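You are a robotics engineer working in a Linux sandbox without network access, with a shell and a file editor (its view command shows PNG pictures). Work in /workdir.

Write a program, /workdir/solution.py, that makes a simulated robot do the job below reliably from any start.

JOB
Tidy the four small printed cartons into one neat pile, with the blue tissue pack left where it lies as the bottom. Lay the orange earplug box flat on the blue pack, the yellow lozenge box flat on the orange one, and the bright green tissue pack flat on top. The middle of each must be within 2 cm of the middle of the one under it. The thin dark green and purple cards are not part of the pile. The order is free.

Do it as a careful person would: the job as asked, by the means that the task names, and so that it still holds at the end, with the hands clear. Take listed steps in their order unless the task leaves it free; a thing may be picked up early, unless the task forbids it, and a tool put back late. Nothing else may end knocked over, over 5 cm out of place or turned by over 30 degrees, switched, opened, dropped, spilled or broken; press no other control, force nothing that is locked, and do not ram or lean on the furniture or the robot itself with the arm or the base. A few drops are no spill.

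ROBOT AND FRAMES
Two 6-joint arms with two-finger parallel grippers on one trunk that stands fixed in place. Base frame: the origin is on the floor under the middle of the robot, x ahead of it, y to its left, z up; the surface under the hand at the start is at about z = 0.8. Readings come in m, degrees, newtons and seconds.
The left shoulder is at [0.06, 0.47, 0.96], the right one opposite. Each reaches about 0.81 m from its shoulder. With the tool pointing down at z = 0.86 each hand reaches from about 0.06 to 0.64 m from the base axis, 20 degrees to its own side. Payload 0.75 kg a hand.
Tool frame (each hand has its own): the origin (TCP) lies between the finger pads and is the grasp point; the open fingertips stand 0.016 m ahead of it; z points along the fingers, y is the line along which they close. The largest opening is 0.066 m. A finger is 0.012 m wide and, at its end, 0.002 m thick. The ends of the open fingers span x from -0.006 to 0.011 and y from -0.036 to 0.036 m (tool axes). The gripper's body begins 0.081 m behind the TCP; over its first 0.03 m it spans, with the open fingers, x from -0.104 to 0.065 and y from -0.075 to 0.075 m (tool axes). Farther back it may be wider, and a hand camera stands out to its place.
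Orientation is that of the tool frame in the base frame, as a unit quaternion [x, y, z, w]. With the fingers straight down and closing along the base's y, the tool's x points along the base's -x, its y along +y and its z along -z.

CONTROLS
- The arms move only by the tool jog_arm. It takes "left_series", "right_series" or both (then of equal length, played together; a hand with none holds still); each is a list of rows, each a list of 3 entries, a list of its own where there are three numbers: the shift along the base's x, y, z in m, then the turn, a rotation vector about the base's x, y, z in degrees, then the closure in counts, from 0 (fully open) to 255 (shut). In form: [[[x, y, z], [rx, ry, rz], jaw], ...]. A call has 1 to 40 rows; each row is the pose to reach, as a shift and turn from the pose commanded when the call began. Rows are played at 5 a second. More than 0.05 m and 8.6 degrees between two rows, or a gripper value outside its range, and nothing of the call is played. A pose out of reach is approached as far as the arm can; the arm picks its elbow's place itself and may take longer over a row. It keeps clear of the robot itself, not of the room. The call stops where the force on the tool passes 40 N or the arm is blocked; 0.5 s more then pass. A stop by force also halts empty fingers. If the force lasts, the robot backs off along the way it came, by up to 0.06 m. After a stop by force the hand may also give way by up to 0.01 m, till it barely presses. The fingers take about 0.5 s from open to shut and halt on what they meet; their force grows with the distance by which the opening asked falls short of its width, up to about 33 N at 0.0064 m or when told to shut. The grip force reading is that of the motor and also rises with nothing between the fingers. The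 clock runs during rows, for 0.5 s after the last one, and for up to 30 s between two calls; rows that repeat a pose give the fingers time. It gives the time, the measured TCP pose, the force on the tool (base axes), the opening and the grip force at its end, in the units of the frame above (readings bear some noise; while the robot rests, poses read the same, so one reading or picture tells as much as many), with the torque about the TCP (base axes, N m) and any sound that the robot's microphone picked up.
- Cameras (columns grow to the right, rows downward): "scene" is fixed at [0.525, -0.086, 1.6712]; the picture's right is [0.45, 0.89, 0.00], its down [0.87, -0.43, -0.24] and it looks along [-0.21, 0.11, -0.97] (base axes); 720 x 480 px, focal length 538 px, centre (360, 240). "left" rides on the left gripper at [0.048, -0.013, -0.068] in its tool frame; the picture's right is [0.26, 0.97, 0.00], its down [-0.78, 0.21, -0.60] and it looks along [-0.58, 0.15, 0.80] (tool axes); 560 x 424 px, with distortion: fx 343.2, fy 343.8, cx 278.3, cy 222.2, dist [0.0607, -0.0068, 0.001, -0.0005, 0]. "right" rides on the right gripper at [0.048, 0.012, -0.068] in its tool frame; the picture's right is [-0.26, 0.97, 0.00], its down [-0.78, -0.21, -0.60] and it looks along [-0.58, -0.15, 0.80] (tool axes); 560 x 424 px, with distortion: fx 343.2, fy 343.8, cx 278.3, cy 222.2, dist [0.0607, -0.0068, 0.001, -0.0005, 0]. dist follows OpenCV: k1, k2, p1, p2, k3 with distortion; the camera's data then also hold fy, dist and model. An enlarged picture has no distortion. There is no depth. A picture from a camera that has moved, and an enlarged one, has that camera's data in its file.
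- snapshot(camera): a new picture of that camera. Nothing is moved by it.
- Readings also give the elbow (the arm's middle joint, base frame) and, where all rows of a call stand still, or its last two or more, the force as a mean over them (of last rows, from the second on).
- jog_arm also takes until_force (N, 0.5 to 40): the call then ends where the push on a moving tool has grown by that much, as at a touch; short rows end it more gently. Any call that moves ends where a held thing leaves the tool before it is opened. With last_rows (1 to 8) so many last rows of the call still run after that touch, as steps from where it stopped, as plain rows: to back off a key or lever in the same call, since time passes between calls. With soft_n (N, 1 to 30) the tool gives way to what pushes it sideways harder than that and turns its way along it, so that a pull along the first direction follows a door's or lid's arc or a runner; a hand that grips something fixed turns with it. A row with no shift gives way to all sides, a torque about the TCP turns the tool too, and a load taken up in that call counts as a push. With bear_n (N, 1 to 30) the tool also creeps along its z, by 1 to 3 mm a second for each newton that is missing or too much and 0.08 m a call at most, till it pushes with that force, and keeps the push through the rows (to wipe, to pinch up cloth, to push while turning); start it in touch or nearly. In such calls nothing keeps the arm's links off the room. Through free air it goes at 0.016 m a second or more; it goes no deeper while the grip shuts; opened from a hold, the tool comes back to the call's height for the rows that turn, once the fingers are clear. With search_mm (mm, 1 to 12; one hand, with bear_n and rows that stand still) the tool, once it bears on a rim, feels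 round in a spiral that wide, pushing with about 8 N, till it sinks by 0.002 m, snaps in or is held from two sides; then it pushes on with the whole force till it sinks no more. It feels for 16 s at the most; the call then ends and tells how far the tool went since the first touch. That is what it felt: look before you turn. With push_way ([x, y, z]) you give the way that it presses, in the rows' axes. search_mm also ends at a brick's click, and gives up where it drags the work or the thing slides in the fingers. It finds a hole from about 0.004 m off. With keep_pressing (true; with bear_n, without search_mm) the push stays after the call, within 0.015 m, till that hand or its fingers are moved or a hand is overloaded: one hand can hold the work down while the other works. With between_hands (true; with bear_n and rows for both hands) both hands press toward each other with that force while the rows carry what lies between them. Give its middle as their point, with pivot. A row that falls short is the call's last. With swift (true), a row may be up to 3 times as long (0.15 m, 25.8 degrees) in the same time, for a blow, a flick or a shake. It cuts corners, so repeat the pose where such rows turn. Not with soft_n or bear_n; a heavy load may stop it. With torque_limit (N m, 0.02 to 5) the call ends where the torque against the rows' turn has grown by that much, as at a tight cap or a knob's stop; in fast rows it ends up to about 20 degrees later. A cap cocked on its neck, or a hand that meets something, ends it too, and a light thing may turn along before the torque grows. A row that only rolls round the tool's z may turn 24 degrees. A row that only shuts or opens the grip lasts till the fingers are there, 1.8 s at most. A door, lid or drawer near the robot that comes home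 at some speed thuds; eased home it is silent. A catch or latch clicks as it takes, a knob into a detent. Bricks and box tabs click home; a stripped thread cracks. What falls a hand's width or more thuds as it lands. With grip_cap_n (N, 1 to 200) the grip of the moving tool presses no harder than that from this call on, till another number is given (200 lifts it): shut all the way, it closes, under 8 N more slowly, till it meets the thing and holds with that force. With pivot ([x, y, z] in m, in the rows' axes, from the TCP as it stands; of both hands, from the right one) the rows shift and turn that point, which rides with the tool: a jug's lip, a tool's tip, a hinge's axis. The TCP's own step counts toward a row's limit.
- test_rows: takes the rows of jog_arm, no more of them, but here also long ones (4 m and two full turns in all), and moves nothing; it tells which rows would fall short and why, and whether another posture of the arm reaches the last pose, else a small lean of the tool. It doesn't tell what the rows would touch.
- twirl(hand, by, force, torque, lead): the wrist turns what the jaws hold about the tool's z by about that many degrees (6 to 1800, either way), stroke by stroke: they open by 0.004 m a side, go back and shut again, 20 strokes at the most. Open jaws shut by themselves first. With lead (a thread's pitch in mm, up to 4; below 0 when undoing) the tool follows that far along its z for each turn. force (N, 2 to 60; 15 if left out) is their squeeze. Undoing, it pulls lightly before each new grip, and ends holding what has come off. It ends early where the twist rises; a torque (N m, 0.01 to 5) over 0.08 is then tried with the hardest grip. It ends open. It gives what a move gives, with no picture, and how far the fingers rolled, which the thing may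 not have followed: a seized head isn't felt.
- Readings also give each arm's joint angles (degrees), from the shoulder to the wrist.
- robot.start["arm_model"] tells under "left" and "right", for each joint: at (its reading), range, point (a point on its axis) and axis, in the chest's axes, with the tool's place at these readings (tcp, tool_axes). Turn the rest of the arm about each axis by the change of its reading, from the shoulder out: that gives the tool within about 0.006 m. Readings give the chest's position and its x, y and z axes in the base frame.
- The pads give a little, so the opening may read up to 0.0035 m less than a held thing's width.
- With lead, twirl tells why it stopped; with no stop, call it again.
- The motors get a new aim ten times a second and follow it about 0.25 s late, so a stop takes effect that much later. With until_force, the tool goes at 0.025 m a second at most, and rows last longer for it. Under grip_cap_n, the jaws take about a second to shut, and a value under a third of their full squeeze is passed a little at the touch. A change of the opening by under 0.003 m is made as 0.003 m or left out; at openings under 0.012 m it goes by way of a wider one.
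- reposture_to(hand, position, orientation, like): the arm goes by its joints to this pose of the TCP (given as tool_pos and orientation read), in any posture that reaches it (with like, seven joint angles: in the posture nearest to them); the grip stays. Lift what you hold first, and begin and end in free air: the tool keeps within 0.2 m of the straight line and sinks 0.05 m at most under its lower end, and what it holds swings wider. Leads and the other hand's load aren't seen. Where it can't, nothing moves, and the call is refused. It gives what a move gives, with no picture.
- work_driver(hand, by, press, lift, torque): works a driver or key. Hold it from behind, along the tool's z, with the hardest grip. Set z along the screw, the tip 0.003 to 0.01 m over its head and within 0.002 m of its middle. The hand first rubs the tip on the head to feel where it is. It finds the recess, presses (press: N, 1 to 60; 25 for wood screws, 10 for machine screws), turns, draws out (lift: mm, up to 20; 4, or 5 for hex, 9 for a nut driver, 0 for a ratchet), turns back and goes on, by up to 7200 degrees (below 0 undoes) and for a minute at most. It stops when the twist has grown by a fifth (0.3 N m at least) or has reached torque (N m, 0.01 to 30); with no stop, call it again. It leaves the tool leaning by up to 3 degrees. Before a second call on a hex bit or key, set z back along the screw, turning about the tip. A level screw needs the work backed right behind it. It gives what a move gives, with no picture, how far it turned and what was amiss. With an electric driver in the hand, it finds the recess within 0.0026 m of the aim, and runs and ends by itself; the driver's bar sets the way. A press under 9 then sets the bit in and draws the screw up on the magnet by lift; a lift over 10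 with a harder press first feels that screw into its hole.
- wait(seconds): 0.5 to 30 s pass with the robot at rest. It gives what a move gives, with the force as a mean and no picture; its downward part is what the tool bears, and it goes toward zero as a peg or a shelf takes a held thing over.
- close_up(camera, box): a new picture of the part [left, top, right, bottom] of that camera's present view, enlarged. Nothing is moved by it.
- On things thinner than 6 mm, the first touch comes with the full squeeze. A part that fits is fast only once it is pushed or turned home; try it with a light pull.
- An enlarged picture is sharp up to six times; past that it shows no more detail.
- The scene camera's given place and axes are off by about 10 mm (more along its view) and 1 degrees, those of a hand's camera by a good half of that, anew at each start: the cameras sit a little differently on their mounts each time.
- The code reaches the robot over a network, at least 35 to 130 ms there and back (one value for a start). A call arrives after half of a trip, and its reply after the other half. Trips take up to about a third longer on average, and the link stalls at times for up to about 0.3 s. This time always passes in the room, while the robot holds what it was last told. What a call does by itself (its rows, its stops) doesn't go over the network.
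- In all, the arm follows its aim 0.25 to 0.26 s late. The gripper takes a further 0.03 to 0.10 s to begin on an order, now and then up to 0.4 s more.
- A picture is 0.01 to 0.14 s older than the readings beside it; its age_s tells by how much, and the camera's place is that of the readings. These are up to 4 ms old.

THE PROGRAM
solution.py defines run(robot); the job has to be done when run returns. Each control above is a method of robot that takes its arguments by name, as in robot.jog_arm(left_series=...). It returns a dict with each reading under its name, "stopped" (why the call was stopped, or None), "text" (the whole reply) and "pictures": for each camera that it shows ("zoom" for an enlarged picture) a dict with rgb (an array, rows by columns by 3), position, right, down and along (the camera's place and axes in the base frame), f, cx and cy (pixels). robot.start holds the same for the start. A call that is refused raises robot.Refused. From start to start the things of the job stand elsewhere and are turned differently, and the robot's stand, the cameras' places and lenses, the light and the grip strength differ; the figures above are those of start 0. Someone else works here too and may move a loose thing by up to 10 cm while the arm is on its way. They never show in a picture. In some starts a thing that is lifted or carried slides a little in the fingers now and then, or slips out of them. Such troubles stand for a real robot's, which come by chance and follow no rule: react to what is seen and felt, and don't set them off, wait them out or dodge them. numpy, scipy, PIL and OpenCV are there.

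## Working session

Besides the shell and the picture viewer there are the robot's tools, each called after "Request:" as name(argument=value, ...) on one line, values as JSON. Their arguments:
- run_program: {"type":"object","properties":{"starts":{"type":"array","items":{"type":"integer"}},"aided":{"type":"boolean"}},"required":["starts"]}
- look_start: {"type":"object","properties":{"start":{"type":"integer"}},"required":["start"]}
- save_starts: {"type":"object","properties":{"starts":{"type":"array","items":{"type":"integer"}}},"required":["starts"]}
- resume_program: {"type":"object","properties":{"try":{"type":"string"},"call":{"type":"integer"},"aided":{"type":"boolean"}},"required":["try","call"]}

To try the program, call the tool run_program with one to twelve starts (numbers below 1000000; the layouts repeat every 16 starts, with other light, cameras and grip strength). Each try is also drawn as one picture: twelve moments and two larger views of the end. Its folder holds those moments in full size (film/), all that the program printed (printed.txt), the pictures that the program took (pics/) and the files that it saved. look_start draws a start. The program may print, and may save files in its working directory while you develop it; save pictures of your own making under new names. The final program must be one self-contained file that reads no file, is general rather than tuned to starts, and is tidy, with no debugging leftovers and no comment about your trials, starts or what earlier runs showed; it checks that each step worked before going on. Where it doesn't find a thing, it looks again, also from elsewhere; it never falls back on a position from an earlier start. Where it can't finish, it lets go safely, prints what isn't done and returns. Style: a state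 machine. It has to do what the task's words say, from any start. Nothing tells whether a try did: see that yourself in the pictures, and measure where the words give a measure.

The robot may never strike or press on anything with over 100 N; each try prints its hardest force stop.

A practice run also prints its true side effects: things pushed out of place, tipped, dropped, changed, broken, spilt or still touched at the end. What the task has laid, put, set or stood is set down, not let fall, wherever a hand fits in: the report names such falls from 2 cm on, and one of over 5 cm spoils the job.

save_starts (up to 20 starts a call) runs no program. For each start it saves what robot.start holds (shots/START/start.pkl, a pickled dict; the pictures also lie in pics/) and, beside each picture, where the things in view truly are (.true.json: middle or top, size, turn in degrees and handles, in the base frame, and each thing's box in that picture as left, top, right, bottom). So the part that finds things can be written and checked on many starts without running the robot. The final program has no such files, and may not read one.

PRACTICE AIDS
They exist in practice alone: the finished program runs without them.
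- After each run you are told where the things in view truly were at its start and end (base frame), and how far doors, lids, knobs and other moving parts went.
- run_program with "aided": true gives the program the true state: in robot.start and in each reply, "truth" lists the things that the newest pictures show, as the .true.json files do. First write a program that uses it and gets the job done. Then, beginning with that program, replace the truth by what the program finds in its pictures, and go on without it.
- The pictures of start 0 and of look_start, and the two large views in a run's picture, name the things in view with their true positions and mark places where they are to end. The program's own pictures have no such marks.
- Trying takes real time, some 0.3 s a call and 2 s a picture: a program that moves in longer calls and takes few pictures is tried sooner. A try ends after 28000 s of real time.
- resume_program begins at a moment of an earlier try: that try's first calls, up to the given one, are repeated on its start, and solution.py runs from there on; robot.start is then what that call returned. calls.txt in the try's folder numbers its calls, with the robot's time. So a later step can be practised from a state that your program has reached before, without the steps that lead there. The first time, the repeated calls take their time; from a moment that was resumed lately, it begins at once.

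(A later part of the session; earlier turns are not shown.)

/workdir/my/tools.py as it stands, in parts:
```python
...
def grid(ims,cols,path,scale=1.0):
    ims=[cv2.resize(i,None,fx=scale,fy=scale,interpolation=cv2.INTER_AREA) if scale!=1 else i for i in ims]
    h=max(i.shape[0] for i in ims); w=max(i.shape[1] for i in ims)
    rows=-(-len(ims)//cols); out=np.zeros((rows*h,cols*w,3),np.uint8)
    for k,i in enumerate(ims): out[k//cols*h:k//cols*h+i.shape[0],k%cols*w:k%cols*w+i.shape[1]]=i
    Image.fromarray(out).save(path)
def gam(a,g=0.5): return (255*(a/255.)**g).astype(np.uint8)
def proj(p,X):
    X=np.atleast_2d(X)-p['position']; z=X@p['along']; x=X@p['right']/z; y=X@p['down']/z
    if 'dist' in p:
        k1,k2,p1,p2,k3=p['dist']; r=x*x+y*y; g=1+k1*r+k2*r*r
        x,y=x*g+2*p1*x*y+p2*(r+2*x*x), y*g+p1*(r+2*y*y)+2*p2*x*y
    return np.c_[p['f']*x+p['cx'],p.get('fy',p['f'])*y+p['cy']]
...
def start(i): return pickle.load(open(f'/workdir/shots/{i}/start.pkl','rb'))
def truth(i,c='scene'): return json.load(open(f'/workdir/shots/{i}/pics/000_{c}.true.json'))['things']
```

View /workdir/my/a.png

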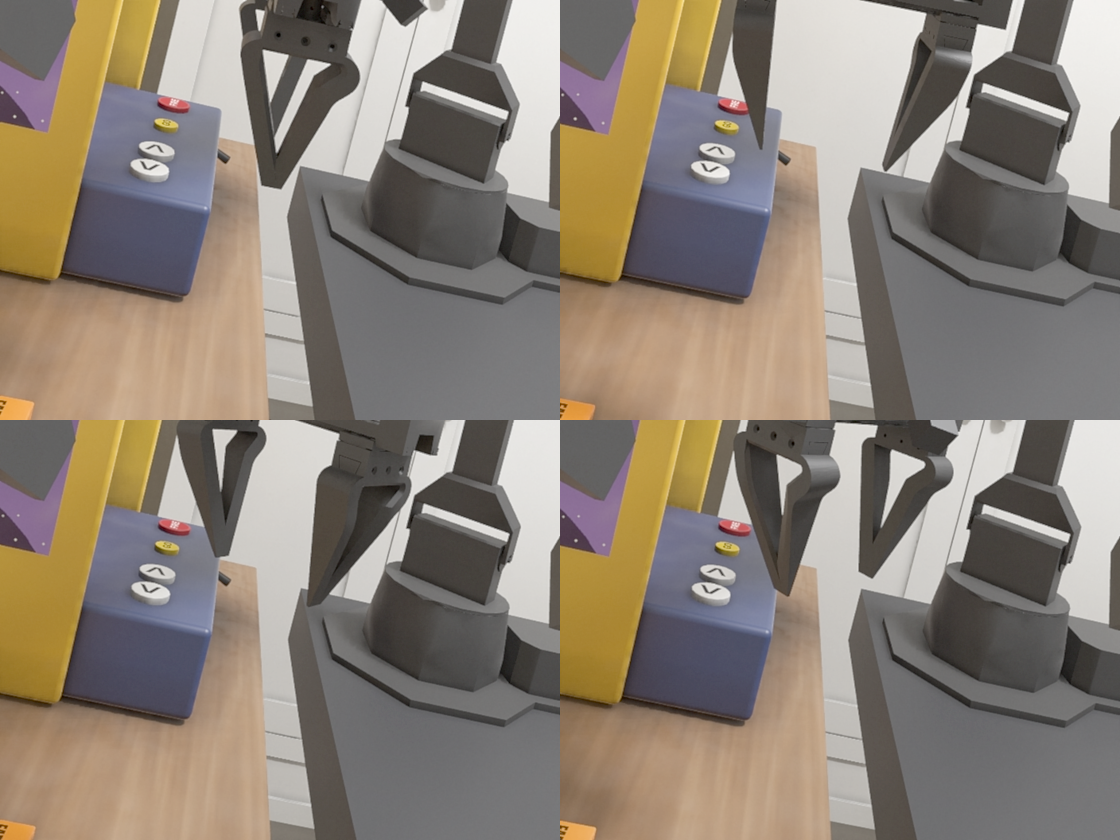

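View /workdir/my/b.png

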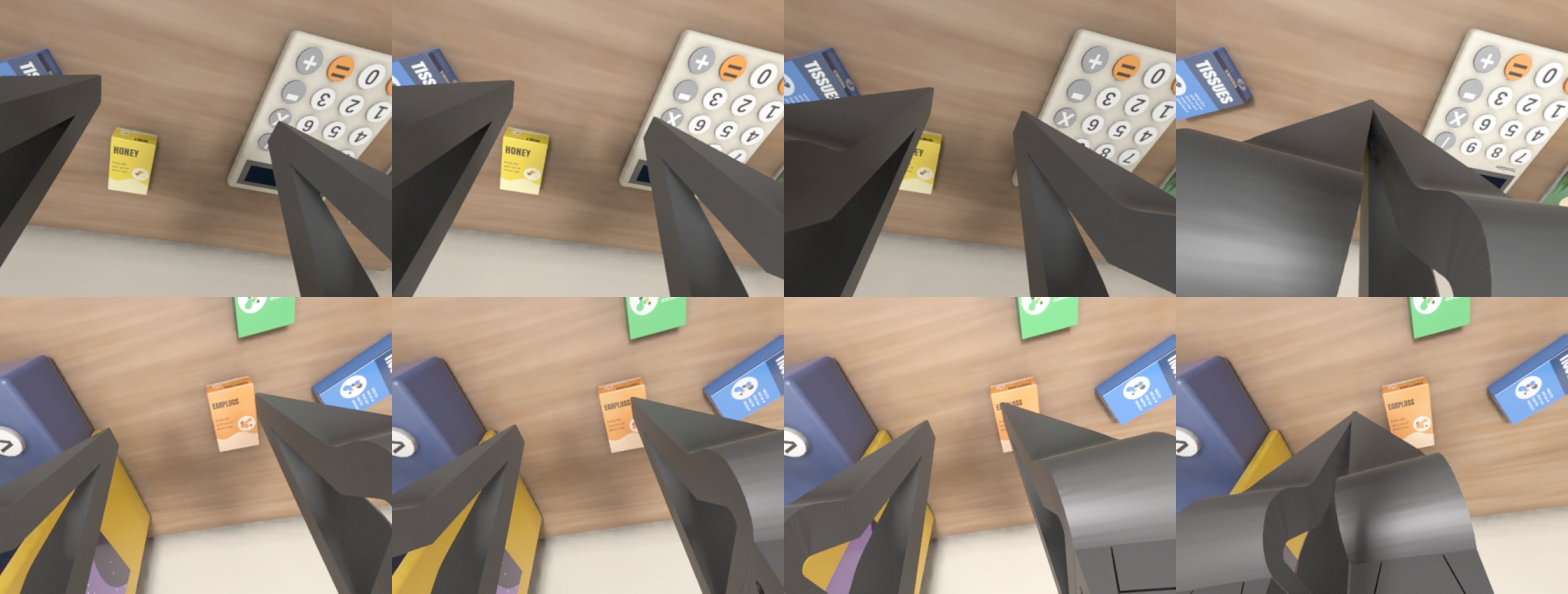

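```bash
cd /workdir; cat > my/fingerfit.py <<'EOF'
import sys; sys.path.insert(0,'/workdir/my')
from tools import *
from scipy.optimize import least_squares
from scipy.ndimage import map_coordinates
# gather pictures with the camera given in the tool frame
def item(r,pic,h,w):
    Rt=Rot.from_quat(r[h+'_orientation']).as_matrix(); p=np.array(r[h+'_tool_pos'])
    K=np.array([[pic['f'],0,pic['cx']],[0,pic['fy'],pic['cy']],[0,0,1.]]); K2=K.copy(); K2[1,1]=pic['f']
    rgb=cv2.undistort(pic['rgb'],K,pic['dist'],None,K2)
    return dict(rgb=rgb,K=K2,R=Rt.T@np.c_[pic['right'],pic['down'],pic['along']],t=Rt.T@(pic['position']-p),w=w,h=h)
items=[]
for i in range(56):
    s=start(i)
    for h in('left','right'):
        it=item(s,s['pictures'][h],h,0.066); it['id']=(i,h); items.append(it)
L=pickle.load(open('/workdir/runs/005_start6/log.pkl','rb'))
for k,(tag,c,p,R,r) in enumerate(L):
    if tag in('jaw0','jaw54','jaw128') and p is not None:
        it=item(r,L[k+1][4]['pictures'][c],c,r[c+'_grip_width']); it['id']=(6,c); items.append(it)
for h in('left','right'):
    print(h,np.mean([it['t'] for it in items if it['h']==h],0),np.std([it['t'] for it in items if it['h']==h],0)); print(np.mean([it['R'] for it in items if it['h']==h],0))
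def mask(rgb):
    a=cv2.GaussianBlur(rgb,(0,0),0.8).astype(float); mx=a.max(2); mn=a.min(2)
    return ((mx<85)&(mx-mn<0.25*mx+5)).astype(np.uint8)
def hull(it,P,d,side):
    xa,xb,xc,xd,xe,ti,to,yi=P
    V=np.array([[xa,yi,.016],[xb,yi,.016],[xa,yi+.002,.016],[xb,yi+.002,.016],[xc,ti,-.035],[xd,ti,-.035],[xe,to,-.035],[xc,to,-.035]])
    V[:,1]=side*(V[:,1]+it['w']/2)
    R=it['R']@Rot.from_rotvec(d[3:]).as_matrix(); X=(V-it['t']-d[:3])@R
    uv=X[:,:2]/X[:,2:]*it['K'][0,0]+it['K'][:2,2]
    return uv[cv2.convexHull(uv.astype(np.float32),returnPoints=False)[:,0]]
def sd(H,pts):
    e=np.roll(H,-1,0)-H; n=np.c_[e[:,1],-e[:,0]]/np.linalg.norm(e,axis=1)[:,None]
    return (pts@n.T-(n*H).sum(1)).max(1)
if __name__=='__main__':
    P=np.array([-.004,.008,-.017,.034,.034,0,.02,0])
    D={it['id']:np.zeros(6) for it in items}
    for it in items:
        m=cv2.morphologyEx(mask(it['rgb']),cv2.MORPH_OPEN,np.ones((3,3)))
        cs=[c[:,0] for c in cv2.findContours(m,cv2.RETR_EXTERNAL,cv2.CHAIN_APPROX_NONE)[0] if len(c)>300]
        c=np.vstack(cs).astype(float); c=c[(c[:,0]>40)&(c[:,0]<520)&(c[:,1]>20)&(c[:,1]<390)]
        g=cv2.GaussianBlur(it['rgb'][...,0].astype(np.float32),(0,0),1.0); gx=cv2.Sobel(g,cv2.CV_32F,1,0)/8; gy=cv2.Sobel(g,cv2.CV_32F,0,1)/8
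        G=np.c_[gx[c[:,1].astype(int),c[:,0].astype(int)],gy[c[:,1].astype(int),c[:,0].astype(int)]]; mg=np.linalg.norm(G,axis=1); ok=mg>8; c=c[ok]; n=G[ok]/mg[ok,None]
        s=np.arange(-3,3.1,.5); pr=np.array([map_coordinates(np.hypot(gx,gy),(c+n*k).T[::-1],order=1) for k in s])**4
        it['c']=(c+n*((pr*s[:,None]).sum(0)/pr.sum(0))[:,None])[::4]
    def res(it,P,d):
        return np.minimum(sd(hull(it,P,d,1),it['c']),sd(hull(it,P,d,-1),it['c']))
    SG=np.array([.005]*3+[.01]*3)
    rob=lambda r,s: np.sign(r)*np.sqrt(np.log1p((r/s)**2))
    for rnd,s in enumerate([20,8,4,2,1.5,1,1,1,1,1,1,1]):
        J=[];Rr=[]
        for k in D:
            its=[it for it in items if it['id']==k]
            f=lambda d,P=P: np.r_[np.concatenate([rob(res(it,P,d),s) for it in its])*.5,d/SG]
            o=least_squares(f,D[k],x_scale=SG,diff_step=None,max_nfev=15); D[k]=o.x
            Jp=np.array([(f(o.x,P+1e-5*e)-o.fun)/1e-5 for e in np.eye(8)]).T
            Q=np.linalg.lstsq(o.jac,Jp,rcond=None)[0]; J.append(Jp-o.jac@Q); Rr.append(o.fun)
        J=np.vstack(J);Rr=np.concatenate(Rr)
        P=P-np.linalg.solve(J.T@J+np.eye(8)/.001**2,J.T@Rr)
        A=np.array(list(D.values())); print(s,(Rr**2).sum().round(),P*1000,'mean',A.mean(0)*1000,'sd',A.std(0)*1000,flush=True)
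    pickle.dump((P,D),open('/workdir/my/finger.pkl','wb'))
    ims=[]
    for it in items[:8]+items[-4:]:
        im=gam(it['rgb'],.7)
        for sde in(1,-1): cv2.polylines(im,[np.round(hull(it,P,D[it['id']],sde)*16).astype(np.int32)],True,(0,255,0),1,cv2.LINE_AA,4)
        ims.append(im)
    grid(ims,4,'/workdir/my/a.png',.7)
    print(np.round([np.median(abs(res(it,P,D[it['id']]))) for it in items],1))
EOF
time python3 my/fingerfit.py
```

```text
left [ 0.0474 -0.0127 -0.0676] [0.001  0.0009 0.0009]
[[ 0.2558 -0.7758 -0.5767]
 [ 0.9667  0.2053  0.1527]
 [-0.0001 -0.5966  0.8025]]
right [ 0.0475  0.0125 -0.0668] [0.0008 0.0007 0.0006]
[[-0.2565 -0.7754 -0.577 ]
 [ 0.9666 -0.2054 -0.1536]
 [ 0.0006 -0.5971  0.8022]]
20 0.0 [ -4.   8. -17.  34.  34.   0.  20.   0.] mean [0. 0. 0. 0. 0. 0.] sd [0. 0. 0. 0. 0. 0.]
8 0.0 [ -4.   8. -17.  34.  34.   0.  20.   0.] mean [0. 0. 0. 0. 0. 0.] sd [0. 0. 0. 0. 0. 0.]
4 0.0 [ -4.   8. -17.  34.  34.   0.  20.   0.] mean [0. 0. 0. 0. 0. 0.] sd [0. 0. 0. 0. 0. 0.]
2 0.0 [ -4.   8. -17.  34.  34.   0.  20.   0.] mean [0. 0. 0. 0. 0. 0.] sd [0. 0. 0. 0. 0. 0.]
1.5 0.0 [ -4.   8. -17.  34.  34.   0.  20.   0.] mean [0. 0. 0. 0. 0. 0.] sd [0. 0. 0. 0. 0. 0.]
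1 0.0 [ -4.   8. -17.  34.  34.   0.  20.   0.] mean [0. 0. 0. 0. 0. 0.] sd [0. 0. 0. 0. 0. 0.]
1 0.0 [ -4.   8. -17.  34.  34.   0.  20.   0.] mean [0. 0. 0. 0. 0. 0.] sd [0. 0. 0. 0. 0. 0.]
1 0.0 [ -4.   8. -17.  34.  34.   0.  20.   0.] mean [0. 0. 0. 0. 0. 0.] sd [0. 0. 0. 0. 0. 0.]
1 0.0 [ -4.   8. -17.  34.  34.   0.  20.   0.] mean [0. 0. 0. 0. 0. 0.] sd [0. 0. 0. 0. 0. 0.]
1 0.0 [ -4.   8. -17.  34.  34.   0.  20.   0.] mean [0. 0. 0. 0. 0. 0.] sd [0. 0. 0. 0. 0. 0.]
1 0.0 [ -4.   8. -17.  34.  34.   0.  20.   0.] mean [0. 0. 0. 0. 0. 0.] sd [0. 0. 0. 0. 0. 0.]
1 0.0 [ -4.   8. -17.  34.  34.   0.  20.   0.] mean [0. 0. 0. 0. 0. 0.] sd [0. 0. 0. 0. 0. 0.]
[nan nan nan nan nan nan nan nan nan nan nan nan nan nan nan nan nan nan nan nan nan nan nan nan nan nan nan nan nan nan nan nan nan nan nan nan nan nan nan
 nan nan nan nan nan nan nan nan nan nan nan nan nan nan nan nan nan nan nan nan nan nan nan nan nan nan nan nan nan nan nan nan nan nan nan nan nan nan nan
 nan nan nan nan nan nan nan nan nan nan nan nan nan nan nan nan nan nan nan nan nan nan nan nan nan nan nan nan nan nan nan nan nan nan nan nan nan nan nan
 nan]
numpy/_core/fromnumeric.py:3860: RuntimeWarning: Mean of empty slice.
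  return _methods._mean(a, axis=axis, dtype=dtype,
numpy/_core/_methods.py:144: RuntimeWarning: invalid value encountered in scalar divide
  ret = ret.dtype.type(ret / rcount)

real	0m7.307s
user	0m6.962s
sys	0m0.661s
```

View /workdir/my/a.png

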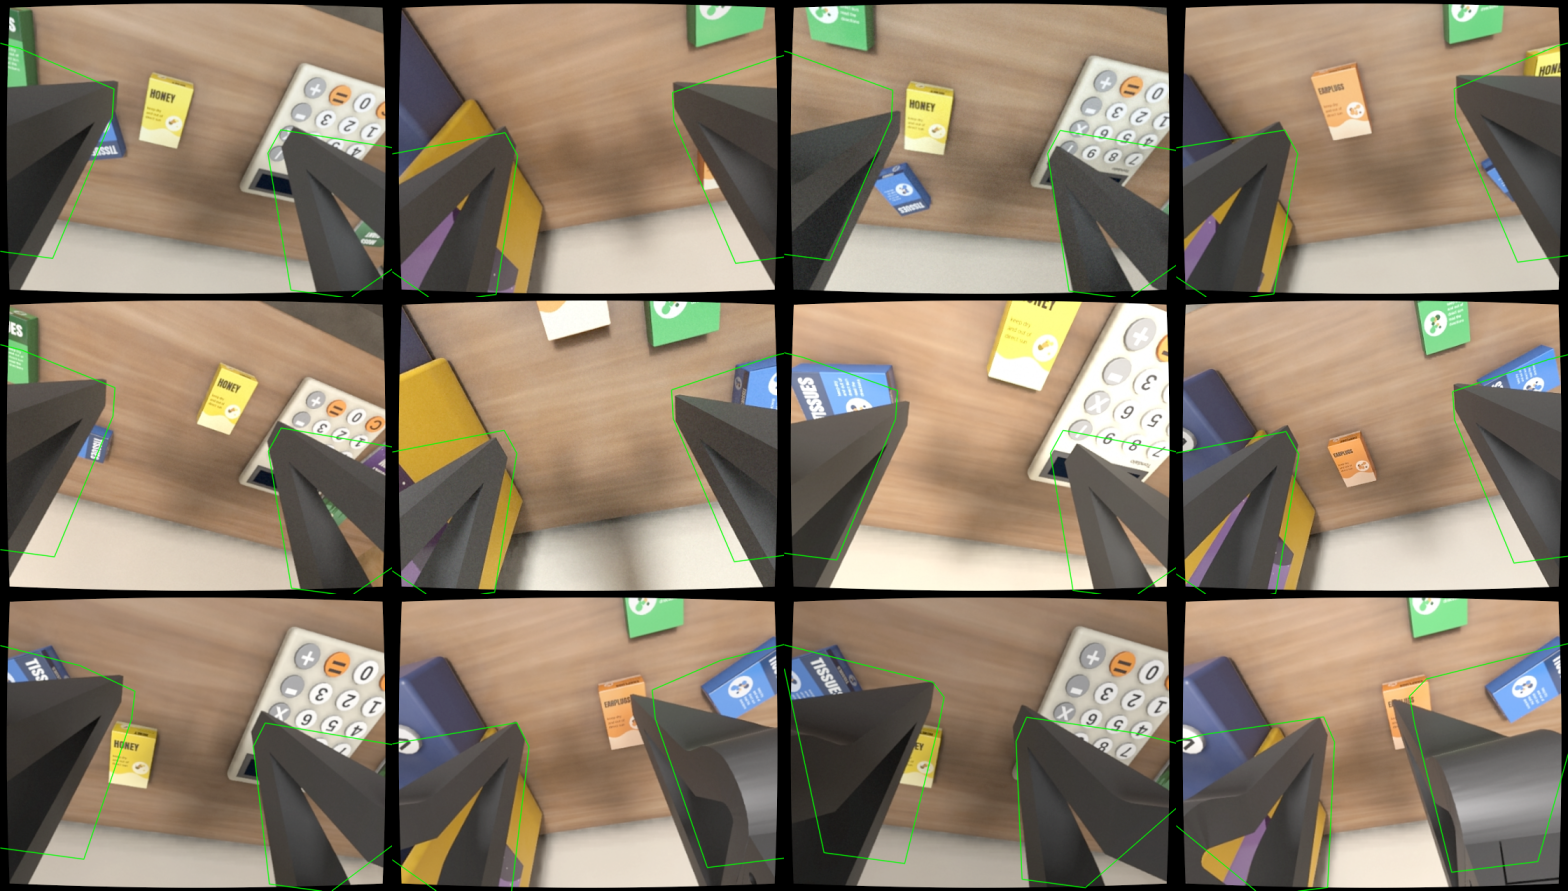

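```bash
cd /workdir; sed -i 's/cv2.RETR_EXTERNAL/cv2.RETR_LIST/; s/P=np.array(\[-.004,.008,-.017,.034,.034,0,.02,0\])/P=np.array([-.003,.008,-.02,.027,.027,0.002,.018,0])/; s/(c\[:,1\]<390)/(c[:,1]<330)/' my/fingerfit.py
python3 - <<'EOF'
s=open('/workdir/my/fingerfit.py').read()
s=s.replace("R=it['R']@Rot","V=V.copy(); V[4:]=V[[0,1,3,2]]+(V[4:]-V[[0,1,3,2]])*1.2\n    R=it['R']@Rot")
open('/workdir/my/fingerfit.py','w').write(s)
EOF
time python3 my/fingerfit.py
```

```text
left [ 0.0474 -0.0127 -0.0676] [0.001  0.0009 0.0009]
[[ 0.2558 -0.7758 -0.5767]
 [ 0.9667  0.2053  0.1527]
 [-0.0001 -0.5966  0.8025]]
right [ 0.0475  0.0125 -0.0668] [0.0008 0.0007 0.0006]
[[-0.2565 -0.7754 -0.577 ]
 [ 0.9666 -0.2054 -0.1536]
 [ 0.0006 -0.5971  0.8022]]
20 2158.0 [ -1.3797   8.9852 -17.8689  27.3018  22.7166   4.3655  17.3243  -0.9698] mean [-0.2782 -0.0694  1.5235 -0.275   0.0693 -0.0533] sd [4.1366 3.3313 2.9626 1.3992 1.228  1.6612]
8 3524.0 [ -0.7088   9.3826 -16.7674  25.8904  22.3007   3.5337  17.5231  -1.0291] mean [ 0.2838  0.0006  0.5915 -1.5195  0.0953 -0.0179] sd [4.2899 3.5119 4.5635 2.41   1.4004 3.3968]
4 4738.0 [ -0.1633   9.697  -16.509   25.1736  21.6534   3.354   18.7758  -1.0206] mean [ 0.1559 -0.0356  0.6424 -1.7456  0.1502 -0.1462] sd [4.5583 3.5188 5.4162 2.9928 1.7488 4.5133]
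2 6077.0 [  0.2459   9.9901 -16.9235  24.8088  21.1633   3.6751  20.6681  -0.9401] mean [ 0.2182 -0.0354  0.6771 -1.118   0.2697 -0.4855] sd [4.6817 3.511  5.8856 3.6521 2.6355 5.5573]
1.5 6635.0 [  0.4235  10.1478 -17.1855  24.563   20.9293   3.9334  21.8247  -0.8511] mean [ 0.4458 -0.0206  0.545  -0.2387  0.4084 -0.4525] sd [4.8236 3.5344 6.0866 3.6384 3.0576 5.8031]
1 7495.0 [  0.7518  10.4863 -17.1249  24.4801  21.0927   4.1466  22.4174  -0.7392] mean [ 0.6577 -0.0153  0.3679 -0.156   0.4797 -0.4877] sd [4.8831 3.5545 6.2527 4.2179 3.9144 6.0951]
1 7486.0 [  0.8919  10.6282 -17.0842  24.4237  21.1532   4.207   22.6582  -0.7204] mean [ 1.0813 -0.0154  0.0702  0.0653  0.4825 -0.3999] sd [4.9342 3.5773 6.3269 4.1805 3.9075 6.1389]
1 7486.0 [  0.8948  10.6388 -17.0672  24.4067  21.1451   4.2228  22.734   -0.6996] mean [ 1.2272 -0.0148  0.0102  0.1958  0.4842 -0.388 ] sd [4.953  3.5843 6.3603 4.0778 3.9223 6.1116]
1 7486.0 [  0.8983  10.6442 -17.0725  24.3717  21.143    4.2312  22.76    -0.6951] mean [ 1.2629 -0.0136 -0.0388  0.1738  0.4742 -0.3925] sd [4.9552 3.5867 6.3576 4.0906 3.911  6.112 ]
1 7486.0 [  0.8966  10.6436 -17.0749  24.3608  21.1411   4.2343  22.7667  -0.6925] mean [ 1.2717 -0.0137 -0.0496  0.1846  0.4758 -0.3932] sd [4.9576 3.5881 6.358  4.0834 3.9089 6.1092]
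1 7486.0 [  0.8995  10.6454 -17.0837  24.3005  21.1467   4.2364  22.757   -0.6953] mean [ 1.2743 -0.0138 -0.0555  0.1791  0.4792 -0.3919] sd [4.9577 3.5887 6.3582 4.0847 3.9146 6.1068]
1 7486.0 [  0.9008  10.6463 -17.0887  24.2625  21.1493   4.2375  22.751   -0.6967] mean [ 1.2723 -0.0145 -0.0481  0.1797  0.4864 -0.3904] sd [4.9586 3.5897 6.3584 4.0781 3.9101 6.1015]
[ 0.3  0.1  0.1  0.1  0.2  0.2  0.4  0.1 76.4  0.1  0.1  0.1  1.   0.3  0.3  0.1  0.1  0.1 13.5  0.1  0.5  0.1  0.2  0.1 23.3  0.1  0.3  0.1  0.2  0.1  0.2
  0.4  0.5  0.2  0.5  0.1  0.1  0.2  0.2  0.2  1.   0.1  0.1  0.3  0.2  0.3  0.1  0.1  0.2  0.2 30.1  0.1  0.2  0.2 26.2  0.6  0.2  0.1  0.4  0.1  1.1  0.2
  0.5  0.2  0.1  0.4  0.1  0.2  0.1  0.2  0.1  0.2  0.8  0.4  0.1  0.1  0.1  0.1  0.1  0.2  0.2  0.2  0.3  0.2  0.1  0.1 52.2  0.1  0.2  0.2  0.2  0.1  0.1
  0.2  0.1  0.1  0.4  0.1  0.2  0.1  0.1  0.1  0.2  0.3  0.2  0.1  0.1  0.4  0.4  0.2  0.2  0.4  0.6  0.1  0.3  0.3  0.4  1.2]
real	0m16.226s
user	0m16.268s
sys	0m0.436s
```

View /workdir/my/a.png

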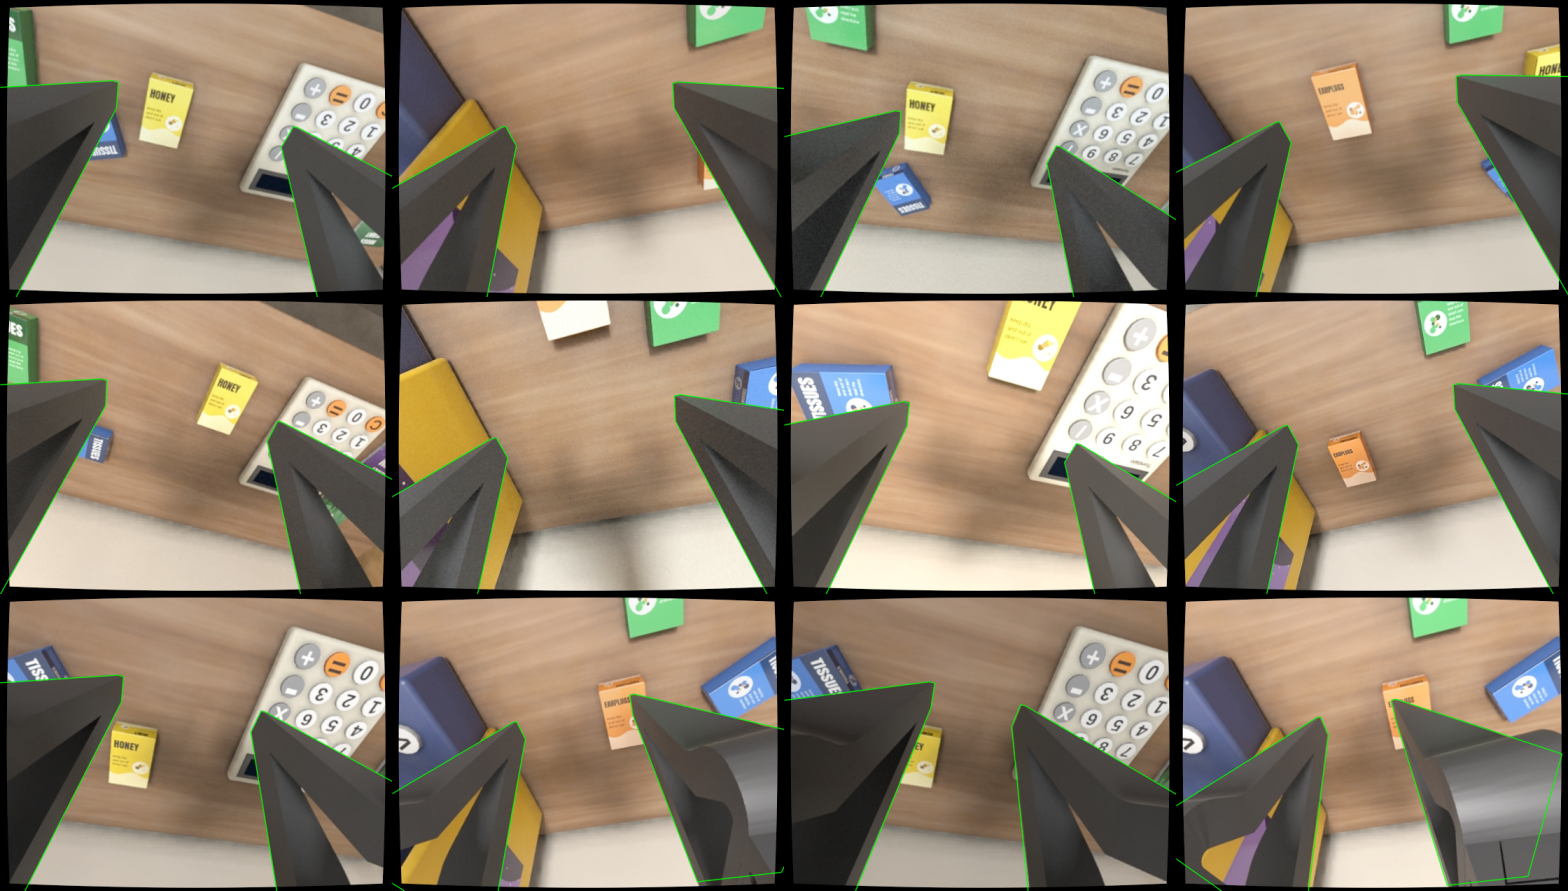

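```bash
cd /workdir; cat > my/colors.py <<'EOF'
import sys; sys.path.insert(0,'/workdir/my')
from tools import *
def feats(rgb):
    l=np.log(cv2.GaussianBlur(rgb.astype(np.float32),(0,0),.7)+15)
    F=np.dstack([l.mean(2),l[...,0]-l[...,1],(l[...,0]+l[...,1])/2-l[...,2]])
    wood=(F[...,1]>.15)&(F[...,1]<.5)&(F[...,2]>.2)&(F[...,2]<.7)
    return F,np.median(F[wood],0)
pts={k:[] for k in 'OYBGT'}; refs=[]; crops=[]
for i in range(56):
    s=start(i)
    for c in('scene','left','right'):
        rgb=s['pictures'][c]['rgb']; F,ref=feats(rgb); refs.append(ref); F=F-ref
        for t in truth(i,c):
            if 'size' in t and t['size'][2]==.025 and 'box' in t:
                k={'earplug box':'O','lozenge box':'Y'}.get(t['name'],'G' if t['yaw']==90 else 'B')
                l,tp,r,b=t['box']; w,h=r-l,b-tp
                pts[k].append(F[tp+h//4:b-h//4,l+w//4:r-w//4].reshape(-1,3)[::7])
        if c=='scene':
            g=np.c_[np.random.uniform(.3,.58,3000),np.random.uniform(-.22,.2,3000),np.full(3000,.8)]
            for t in truth(i,c):
                if 'size' in t: g=g[np.hypot(*(g[:,:2]-t['centre'][:2]).T)>.085]
            uv=proj(s['pictures'][c],g).astype(int); uv=uv[(uv>=0).all(1)&(uv[:,0]<720)&(uv[:,1]<480)]; pts['T'].append(F[uv[:,1],uv[:,0]][:500])
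refs=np.array(refs); print(refs.mean(0),refs.std(0),refs.min(0),refs.max(0))
col=dict(O=(255,120,0),Y=(230,230,0),B=(60,110,255),G=(0,200,0),T=(255,255,255))
ims=[]
for ax,rng in(((1,2),((-1.6,1.0),(-2.2,1.8))),((0,2),((-1.5,1.2),(-2.2,1.8)))):
    im=np.zeros((800,750,3),np.uint8)
    px=lambda a,b:((a-rng[0][0])/(rng[0][1]-rng[0][0])*749,(rng[1][1]-b)/(rng[1][1]-rng[1][0])*799)
    for v in np.arange(-2,2,.5):
        x,y=px(v,v); cv2.line(im,(int(x),0),(int(x),799),(70,70,70)); cv2.line(im,(0,int(y)),(749,int(y)),(70,70,70)); cv2.putText(im,'%g'%v,(int(x),790),0,.5,(200,200,200)); cv2.putText(im,'%g'%v,(2,int(y)),0,.5,(200,200,200))
    for k in 'BGYOT':
        P=np.vstack(pts[k]); P=P[np.random.permutation(len(P))[:9000]]; x,y=px(P[:,ax[0]],P[:,ax[1]]); im[np.clip(y.astype(int),0,799),np.clip(x.astype(int),0,749)]=col[k]
    ims.append(im)
grid(ims,2,'/workdir/my/a.png')
EOF
python3 my/colors.py
```

```text
[4.831  0.2457 0.3872] [0.1088 0.0258 0.0286] [4.4919 0.181  0.3096] [5.2242 0.3233 0.4778]
```

View /workdir/my/a.png

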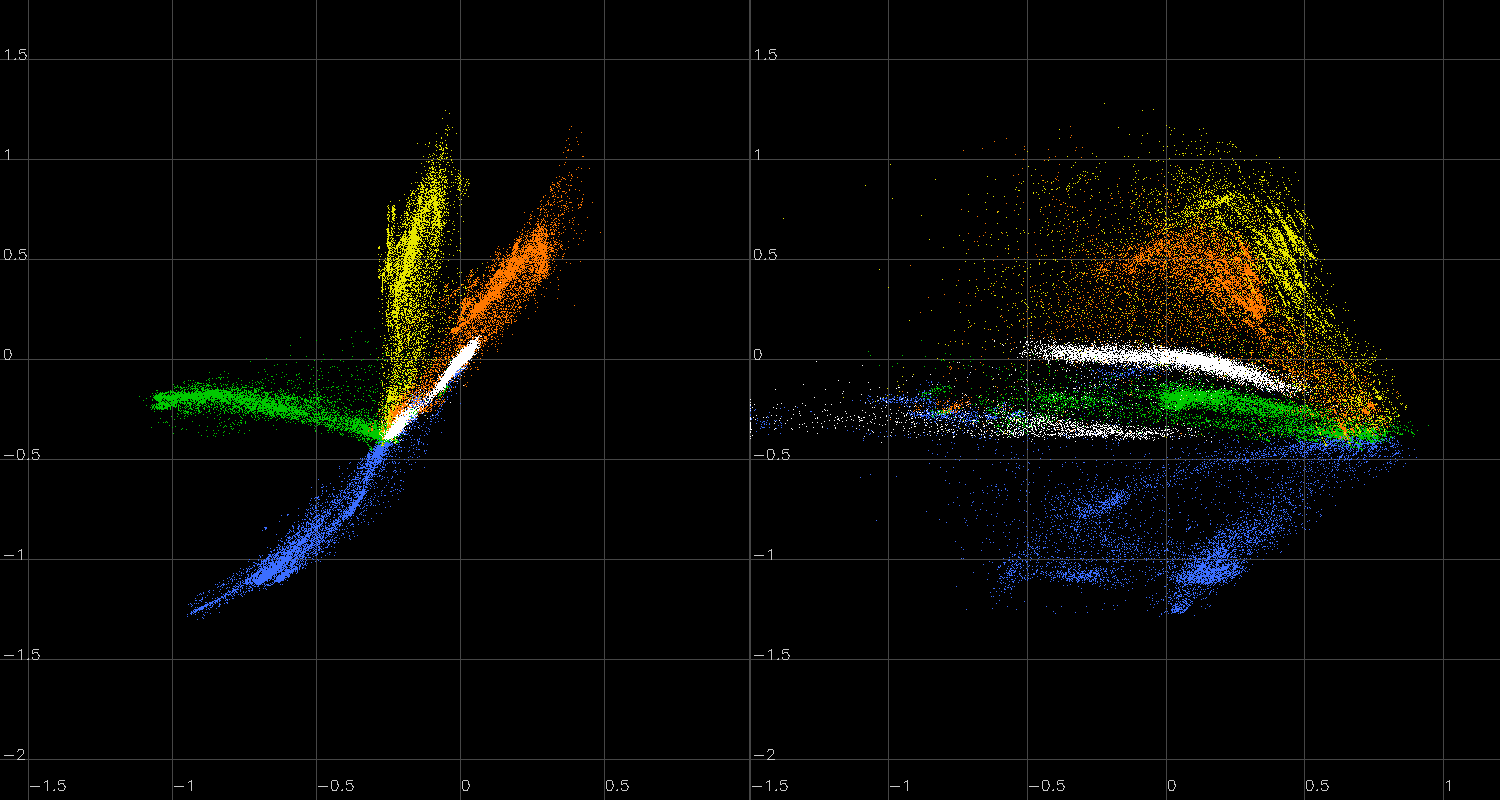

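```bash
cd /workdir; mkdir -p src; cat > src/a_head.py <<'EOF'
"""Piles the orange, yellow and green cartons on the blue tissue pack."""

import itertools
from dataclasses import dataclass

import cv2
import numpy as np
from scipy.spatial.transform import Rotation

PILE = ("blue", "orange", "yellow", "green")
HANDS = ("left", "right")
TABLE = 0.8
HALF = np.array([0.0425, 0.026, 0.0125])  # half a carton's length, width and thickness
THICKNESS = 2 * HALF[2]
OPENING = 0.066
UP = np.array([0.0, 0.0, 1.0])
SIGNS = np.array(list(itertools.product((-1, 1), repeat=3)), float)

# Corners of one finger in the tool frame; y counts from the edge of the opening.
FINGER = np.array([
    [0.0009, -0.0007, 0.016], [0.0106, -0.0007, 0.016], [0.0009, 0.0013, 0.016], [0.0106, 0.0013, 0.016],
    [-0.0207, 0.0052, -0.0452], [0.027, 0.0052, -0.0452], [-0.0207, 0.0271, -0.0452], [0.0232, 0.0271, -0.0452]])


# ---------------------------------------------------------------- geometry

def frame(position=(0, 0, 0), axes=np.eye(3)):
    pose = np.eye(4)
    pose[:3, :3], pose[:3, 3] = axes, position
    return pose


def turn(axis, degrees):
    return Rotation.from_euler(axis, degrees, degrees=True).as_matrix()


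def rotvec(axes):
    return Rotation.from_matrix(axes).as_rotvec(degrees=True)


def apply(pose, points):
    return points @ np.swapaxes(pose[..., :3, :3], -1, -2) + (pose[..., None, :3, 3] if pose.ndim > 2 else pose[:3, 3])


def nudged(pose, steps):
    """The pose shifted (m) and turned about its own origin (degrees), for one step or many."""
    steps = np.asarray(steps, float)
    out = np.broadcast_to(pose, steps.shape[:-1] + (4, 4)).copy()
    out[..., :3, :3] = Rotation.from_rotvec(steps[..., 3:], degrees=True).as_matrix() @ pose[:3, :3]
    out[..., :3, 3] += steps[..., :3]
    return out


def shifted(pose, shift):
    return frame(pose[:3, 3] + shift, pose[:3, :3])


def step_between(start, end):
    return np.r_[end[:3, 3] - start[:3, 3], rotvec(end[:3, :3] @ start[:3, :3].T)]


def heading(pose):
    return np.degrees(np.arctan2(pose[1, 0], pose[0, 0]))


def tilt(pose):
    return np.degrees(np.arccos(min(1.0, abs(pose[2, 2]))))


def apart(one, other):
    return np.linalg.norm(one[:2, 3] - other[:2, 3])


def twist(one, other):
    """The angle between the long sides of two cartons."""
    return abs((heading(one) - heading(other) + 90) % 180 - 90)


def lying(x, y, yaw, level=0):
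    return frame((x, y, TABLE + HALF[2] + level * THICKNESS), turn("z", yaw))


def finger_corners(side, width):
    return (FINGER + (0, width / 2, 0)) * (1, side, 1)


def ramp(values, low, high):
    return np.clip((values - low) / (high - low), 0, 1)

EOF
cat > src/b_vision.py <<'EOF'

# ---------------------------------------------------------------- pictures

WOOD_CHROMA = np.array([0.246, 0.387])  # log red over green, log yellow over blue
HUES = {"orange": (60, 13), "yellow": (88, 13), "green": (160, 35), "blue": (-118, 24)}  # middle, half width


class View:
    """A picture without distortion, its colours relative to the table's wood, and its camera."""

    def __init__(self, picture):
        self.f, self.centre = picture["f"], np.array([picture["cx"], picture["cy"]], float)
        self.pose = frame(picture["position"], np.column_stack([picture[k] for k in ("right", "down", "along")]))
        rgb = picture["rgb"].astype(np.float32)
        self.hidden = np.zeros(rgb.shape[:2], bool)
        if "dist" in picture:
            ideal = np.array([[self.f, 0, self.centre[0]], [0, self.f, self.centre[1]], [0, 0, 1]])
            real = ideal.copy()
            real[1, 1] = picture["fy"]
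            maps = cv2.initUndistortRectifyMap(real, np.array(picture["dist"], float), None, ideal,
                                               rgb.shape[1::-1], cv2.CV_32FC1)
            self.hidden = cv2.remap(np.ones(rgb.shape[:2], np.float32), *maps, cv2.INTER_LINEAR) < 0.99
            rgb = cv2.remap(rgb, *maps, cv2.INTER_LINEAR, borderMode=cv2.BORDER_REPLICATE)
        self.rgb = rgb
        red, green, blue = cv2.split(np.log(cv2.GaussianBlur(rgb, (0, 0), 0.8) + 15))
        light, a, b = (red + green + blue) / 3, red - green, (red + green) / 2 - blue
        wood = (abs(a - WOOD_CHROMA[0]) < 0.1) & (abs(b - WOOD_CHROMA[1]) < 0.13)
        if wood.mean() > 0.05:
            a = a - np.clip(np.median(a[wood]) - WOOD_CHROMA[0], -0.06, 0.06)
            b = b - np.clip(np.median(b[wood]) - WOOD_CHROMA[1], -0.07, 0.07)
            self.light = light - np.percentile(light[wood], 70)
        else:
            self.light = light - np.median(light)
        self.features = np.dstack([0.6 * light, a, b]).astype(np.float32)
        self.chroma, self.hue = np.hypot(a, b), np.degrees(np.arctan2(b, a))

    @property
    def eye(self):
        return self.pose[:3, 3]

    def project(self, points):
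        local = (points - self.eye) @ self.pose[:3, :3]
        return local[..., :2] / np.maximum(local[..., 2:], 0.003) * self.f + self.centre

    def on_level(self, pixels, height):
        """Where the rays through these pixels meet a level plane."""
        rays = np.c_[(pixels - self.centre) / self.f, np.ones(len(pixels))] @ self.pose[:3, :3].T
        return self.eye + rays * ((height - self.eye[2]) / np.minimum(rays[:, 2], -1e-3))[:, None]

    def silhouette(self, points):
        mask = np.zeros(self.hidden.shape, np.uint8)
        cv2.fillConvexPoly(mask, cv2.convexHull(np.clip(self.project(points), -9000, 9000).round().astype(np.int32)), 1)
        return mask > 0

    def hue_near(self, middle, reach):
        return ramp(abs((self.hue - middle + 180) % 360 - 180), reach + 4, reach - 4)

    def colour(self, name):
        """How surely each pixel has this carton's colour, from 0 to 1."""
        if name == "orange":
            strength = ramp(self.chroma + 0.7 * np.clip(self.light, 0, 0.45), 0.62, 0.74)
        else:
            strength = ramp(self.chroma, *{"yellow": (0.22, 0.38), "green": (0.08, 0.2), "blue": (0.14, 0.28)}[name])
        return strength * self.hue_near(*HUES[name])

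    def likeness(self, name):
        """1 for the carton's colour, 0 for white print and -1 for everything else."""
        own = self.colour(name)
        white = ramp(self.light, 0.25, 0.45) * ramp(self.chroma, 0.4, 0.25)
        return own - (1 - own) * (1 - white)

    def grey(self):
        """The pixels with the dull, dark colour of the robot."""
        return (self.chroma < 0.16) & (self.light < -0.25)


class OutlineFit:
    """Lays a solid's outline on the edges of a picture, helped by a map of the solid's colour."""

    UNSEEN = 0.45  # the support granted to a piece of outline that is out of sight

    def __init__(self, view, likeness, hidden, outline):
        self.view, self.outline = view, outline
        self.layers = np.dstack([view.features, likeness]).astype(np.float32)
        self.layers[hidden] = np.nan

    def _read(self, pixels):
        flat = pixels.reshape(len(pixels), -1, 2).astype(np.float32)
        values = cv2.remap(self.layers, flat[..., 0], flat[..., 1], cv2.INTER_LINEAR,
                           borderMode=cv2.BORDER_CONSTANT, borderValue=(np.nan,) * 4)
        return values.reshape(pixels.shape[:-1] + (4,))

    def _support(self, pixels, normals, rim, gap):
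        """How much the picture looks like the solid's edge at these pixels; NaN where it can't be seen."""
        change = self._read(pixels - gap * normals) - self._read(pixels + gap * normals)
        contrast = np.linalg.norm(change[..., :3], axis=-1)
        tint = self._read(pixels - (gap + 1) * normals)[..., 3] - self._read(pixels + (gap + 1) * normals)[..., 3]
        return contrast / (contrast + 0.25) + 0.2 * rim * tint

    def _trace(self, poses, points, inward):
        """The pixels of the outline's points, and its outward normals there."""
        pixels = self.view.project(apply(poses, points[:, 0]))
        along = self.view.project(apply(poses, points[:, 1])) - pixels
        normals = along[..., ::-1] * (1, -1) / (np.linalg.norm(along, axis=-1, keepdims=True) + 1e-9)
        outward = pixels - self.view.project(apply(poses, inward))
        return pixels, normals * np.sign((normals * outward).sum(-1, keepdims=True))

    def rate(self, pose, steps, gap):
        """The mean support of the outline for each of these nudges of the pose."""
        points, inward, rim = self.outline(self.view, pose)
        support = self._support(*self._trace(nudged(pose, steps), points, inward), rim, gap)
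        weight = np.where(rim, 1.0, 0.4)
        return np.nan_to_num(support, nan=self.UNSEEN) @ weight / weight.sum()

    def refine(self, pose, prior, spread, reach):
        """Draws the outline onto the edges within reach (pixels), holding the pose near the prior."""
        probes = np.diag([1e-4] * 3 + [0.1] * 3)
        for window in np.r_[np.geomspace(reach, 1.5, 7), 1.5, 1.5]:
            points, inward, rim = self.outline(self.view, pose)
            pixels, normals = self._trace(pose, points, inward)
            offsets = np.linspace(-2.5, 2.5, 21)[:, None] * window
            support = np.mean([self._support(pixels + offsets[..., None] * normals + slide * normals[:, ::-1] * (1, -1),
                                             normals, rim, max(1.2, 0.3 * window)) for slide in (-2, 0, 2)], axis=0)
            seen = ~np.isnan(support[7:14]).any(0)
            support = np.nan_to_num(support)
            belief = np.exp(12 * support - 0.5 * (offsets / window) ** 2)
            belief /= belief.sum(0)
            found = (belief * offsets).sum(0)
            variance = (belief * (offsets - found) ** 2).sum(0) + 0.3
            weight = seen * ramp((belief * support).sum(0), 0.15, 0.6) / (variance + found ** 2 / 2) * np.where(rim, 1.0, 0.4)
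            moved = self.view.project(apply(nudged(pose, probes), points[:, 0])) - pixels
            slopes = (moved * normals).sum(-1).T / probes.diagonal() * spread
            normal = slopes.T @ (slopes * weight[:, None]) + 4 * np.eye(6)
            pull = slopes.T @ (weight * found) + 4 * step_between(pose, prior) / spread
            pose = nudged(pose, np.linalg.solve(normal, pull) * spread)
        return pose

    def quality(self, pose):
        """The mean support of the outline where it is seen, and the share of it that is seen."""
        points, inward, rim = self.outline(self.view, pose)
        support = self._support(*self._trace(pose, points, inward), rim, 1.5)[rim]
        seen = ~np.isnan(support)
        return (support[seen].mean() if seen.any() else 0.0), seen.mean()

    def search(self, prior, spread, gap, tries=4):
        """The best fits from many nudges of the prior, as (rating, pose)."""
        random = np.random.default_rng(0)
        steps = np.vstack([np.zeros(6), random.normal(size=(1500, 6)) * spread * (1, 1, 1, 0.6, 0.6, 1)])
        steps = steps[np.argsort(-self.rate(prior, steps, gap))[:40]]
        for scale in (0.35, 0.15):
            steps = np.vstack([steps, np.repeat(steps, 20, axis=0) + random.normal(size=(800, 6)) * spread * scale])
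            rating = self.rate(prior, steps, gap * (0.4 + scale)).reshape(-1)
            families = np.c_[rating[:40], rating[40:].reshape(40, 20)]
            best = families.argmax(1)
            pick = np.where(best == 0, np.arange(40), 40 + 20 * np.arange(40) + best - 1)
            steps = steps[pick[np.argsort(-families.max(1))]]
        fits = [self.refine(nudged(prior, step), prior, spread, gap * 0.7) for step in steps[:tries]]
        return max(((self.rate(fit, np.zeros((1, 6)), 1.5)[0]
                     - 0.004 * ((step_between(prior, fit) / spread) ** 2).sum(), fit) for fit in fits),
                   key=lambda entry: entry[0])


def edge_points(start, end, count):
    """Points along an edge, each with a second one just beyond it."""
    shares = (np.arange(count) + 0.7) / (count + 0.4)
    return start + np.stack([shares, shares + 0.01], axis=1)[..., None] * (end - start)


def carton_outline(view, pose):
    """Points on the edges of a carton that face the camera, a point inside, and which are on its rim."""
    eye = (view.eye - pose[:3, 3]) @ pose[:3, :3]
    points, rim = [], []
    for axis in range(3):
        across = [k for k in range(3) if k != axis]
        for corner in SIGNS[SIGNS[:, axis] < 0]:
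            facing = sum(corner[k] * eye[k] > HALF[k] for k in across)
            if facing:
                count = (14, 10, 4)[axis]
                points.append(edge_points(corner * HALF, corner * HALF + 2 * HALF * np.eye(3)[axis], count))
                rim += [facing == 1] * count
    return np.vstack(points), np.zeros((1, 3)), np.array(rim)


def fingers_outline(view, pose):
    """The same for the open fingers, given about the camera's place in the tool frame."""
    points, inward = [], []
    for side in (-1, 1):
        corners = finger_corners(side, OPENING) - view.eye
        hull = cv2.convexHull(view.project(apply(pose, corners)).astype(np.float32), returnPoints=False)[:, 0]
        for first, second in zip(hull, np.roll(hull, -1)):
            first, second = sorted((first, second))
            if second >= 4 > first:
                points.append(edge_points(corners[first], corners[first] + 0.6 * (corners[second] - corners[first]), 12))
            elif second < 4 and (second - first) != 2:
                points.append(edge_points(corners[first], corners[second], 6))
        inward += [corners.mean(0)] * (sum(map(len, points)) - len(inward))
    return np.vstack(points), np.array(inward), np.ones(len(inward), bool)


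def find_mount(view, tool):
    """The camera's true pose in the tool frame, from where it sees the open fingers, and the fit's quality."""
    view.pose = np.linalg.inv(tool) @ view.pose
    dark = ramp(view.chroma, 0.3, 0.15) * ramp(view.light, 0.1, -0.25)
    fit = OutlineFit(view, 2 * dark - 1, view.hidden, fingers_outline)
    nominal = frame(view.eye)
    _, pose = fit.search(nominal, np.array([0.006, 0.005, 0.007, 0.6, 0.6, 0.6]), 10)
    return nominal @ np.linalg.inv(pose) @ view.pose, fit.quality(pose)

EOF
cat > my/t_mount.py <<'EOF'
import sys; sys.path.insert(0,'/workdir/my')
from tools import *
exec(open('/workdir/src/a_head.py').read()+open('/workdir/src/b_vision.py').read())
import time
P,D=pickle.load(open('/workdir/my/finger.pkl','rb'))
out={};E=[];t0=time.time()
for i in range(56):
    s=start(i)
    for h in HANDS:
        tool=frame(s[h+'_tool_pos'],Rot.from_quat(s[h+'_orientation']).as_matrix())
        v=View(s['pictures'][h]); nom=np.linalg.inv(tool)@v.pose
        m,q=find_mount(v,tool); out[i,h]=m
        e=(m[:3,3]-nom[:3,3]-D[i,h][:3])*1000; E.append(e)
        if abs(e).max()>1.5 or q[0]<.75: print(i,h,np.round(e,1),np.round(step_between(nom,m)*[1e3,1e3,1e3,1,1,1],1),np.round(q,2))
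print(np.median(abs(np.array(E)),0),(time.time()-t0)/112)
pickle.dump(out,open('/workdir/my/mounts.pkl','wb'))
EOF
python3 my/t_mount.py
```

```text
0 right [-0.5  0.1  1.5] [-0.9 -0.6  1.6  0.  -0.   0.6] [0.96 0.95]
5 right [-2.1 -0.   5.2] [ 0.4  2.9  3.1 -0.2  0.  -0.5] [0.89 0.95]
9 left [ 1.9  0.6 12. ] [ 7.2 -0.1  1.5 -0.1 -0.4  0.4] [0.81 0.98]
12 left [  4.6   1.  -10.4] [  2.6  -3.  -15.5   0.1   0.1   0. ] [0.85 1.  ]
12 right [-0.4  0.4  1.5] [ 8.  -3.2 -3.4  0.6  0.1 -0.1] [0.97 0.98]
15 right [-1.9  0.8  4.5] [ 6.3  4.3 -0.4 -0.4  0.5 -0.5] [0.97 1.  ]
20 left [-3.5 -2.4 11.4] [-8.9 -3.2  9.6  0.2  0.1 -0.7] [0.91 0.88]
25 left [ 1.9 -0.  13.9] [-0.3 -0.3  3.1  0.7 -0.  -0.6] [0.91 0.95]
27 left [ 4.3  1.1 28.9] [-0.6 -4.7  5.4  0.   0.   0.2] [0.96 0.93]
27 right [-0.5 -0.   1.7] [ 6.9 -3.5  7.8  0.1  0.1 -0.2] [0.95 0.93]
32 right [-0.3 -0.4  1.5] [ 4.9  1.7 -3.2  0.4  0.1 -0.5] [0.92 1.  ]
33 right [-0.5 -0.1  1.6] [ 9.5 -2.8 -2.  -0.  -0.1  0.7] [0.95 0.97]
36 right [-2.1  1.5  5.8] [-5.  -0.6  6.7  0.3  0.2  0.3] [0.95 0.92]
37 right [ 2.8 -2.5 -7.7] [ 4.  -1.5 -5.1  0.6  0.2 -1.4] [0.76 0.98]
41 right [0.2 0.3 1.8] [-12.5  -0.2  14.4  -0.3  -0.6   0.1] [1.02 0.85]
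43 left [14.3  4.3 15.9] [ 7.  -5.7  3.7 -0.4  0.1  0.6] [0.96 0.98]
54 left [-1.3  2.   4.3] [-4.3  5.4 14.3 -0.2  0.4  0.4] [0.94 0.85]
55 right [-3.3  3.3 12.2] [-7.2 -3.4 15.8 -0.1 -0.4  0.2] [0.98 0.82]
[0.2551 0.2047 0.9025] 0.08635121371064867
```

```bash
cd /workdir; cat > my/t2.py <<'EOF'
import sys; sys.path.insert(0,'/workdir/my')
from tools import *
exec(open('/workdir/src/a_head.py').read()+open('/workdir/src/b_vision.py').read())
M=pickle.load(open('/workdir/my/mounts.pkl','rb')); ims=[]
for i,h in [(5,'right'),(9,'left'),(12,'left'),(15,'right'),(20,'left'),(37,'right'),(36,'right'),(55,'right'),(43,'left'),(25,'left'),(27,'left'),(41,'right')]:
    v=View(start(i)['pictures'][h]); v.pose=M[i,h]; im=gam(v.rgb,.7)
    for sd in(-1,1): cv2.polylines(im,[cv2.convexHull(np.round(v.project(finger_corners(sd,OPENING))*16).astype(np.int32))],True,(0,255,0),1,cv2.LINE_AA,4)
    ims.append(im[20:330])
grid(ims,4,'/workdir/my/a.png',.7)
EOF
python3 my/t2.py
```

```text
(no output)
```

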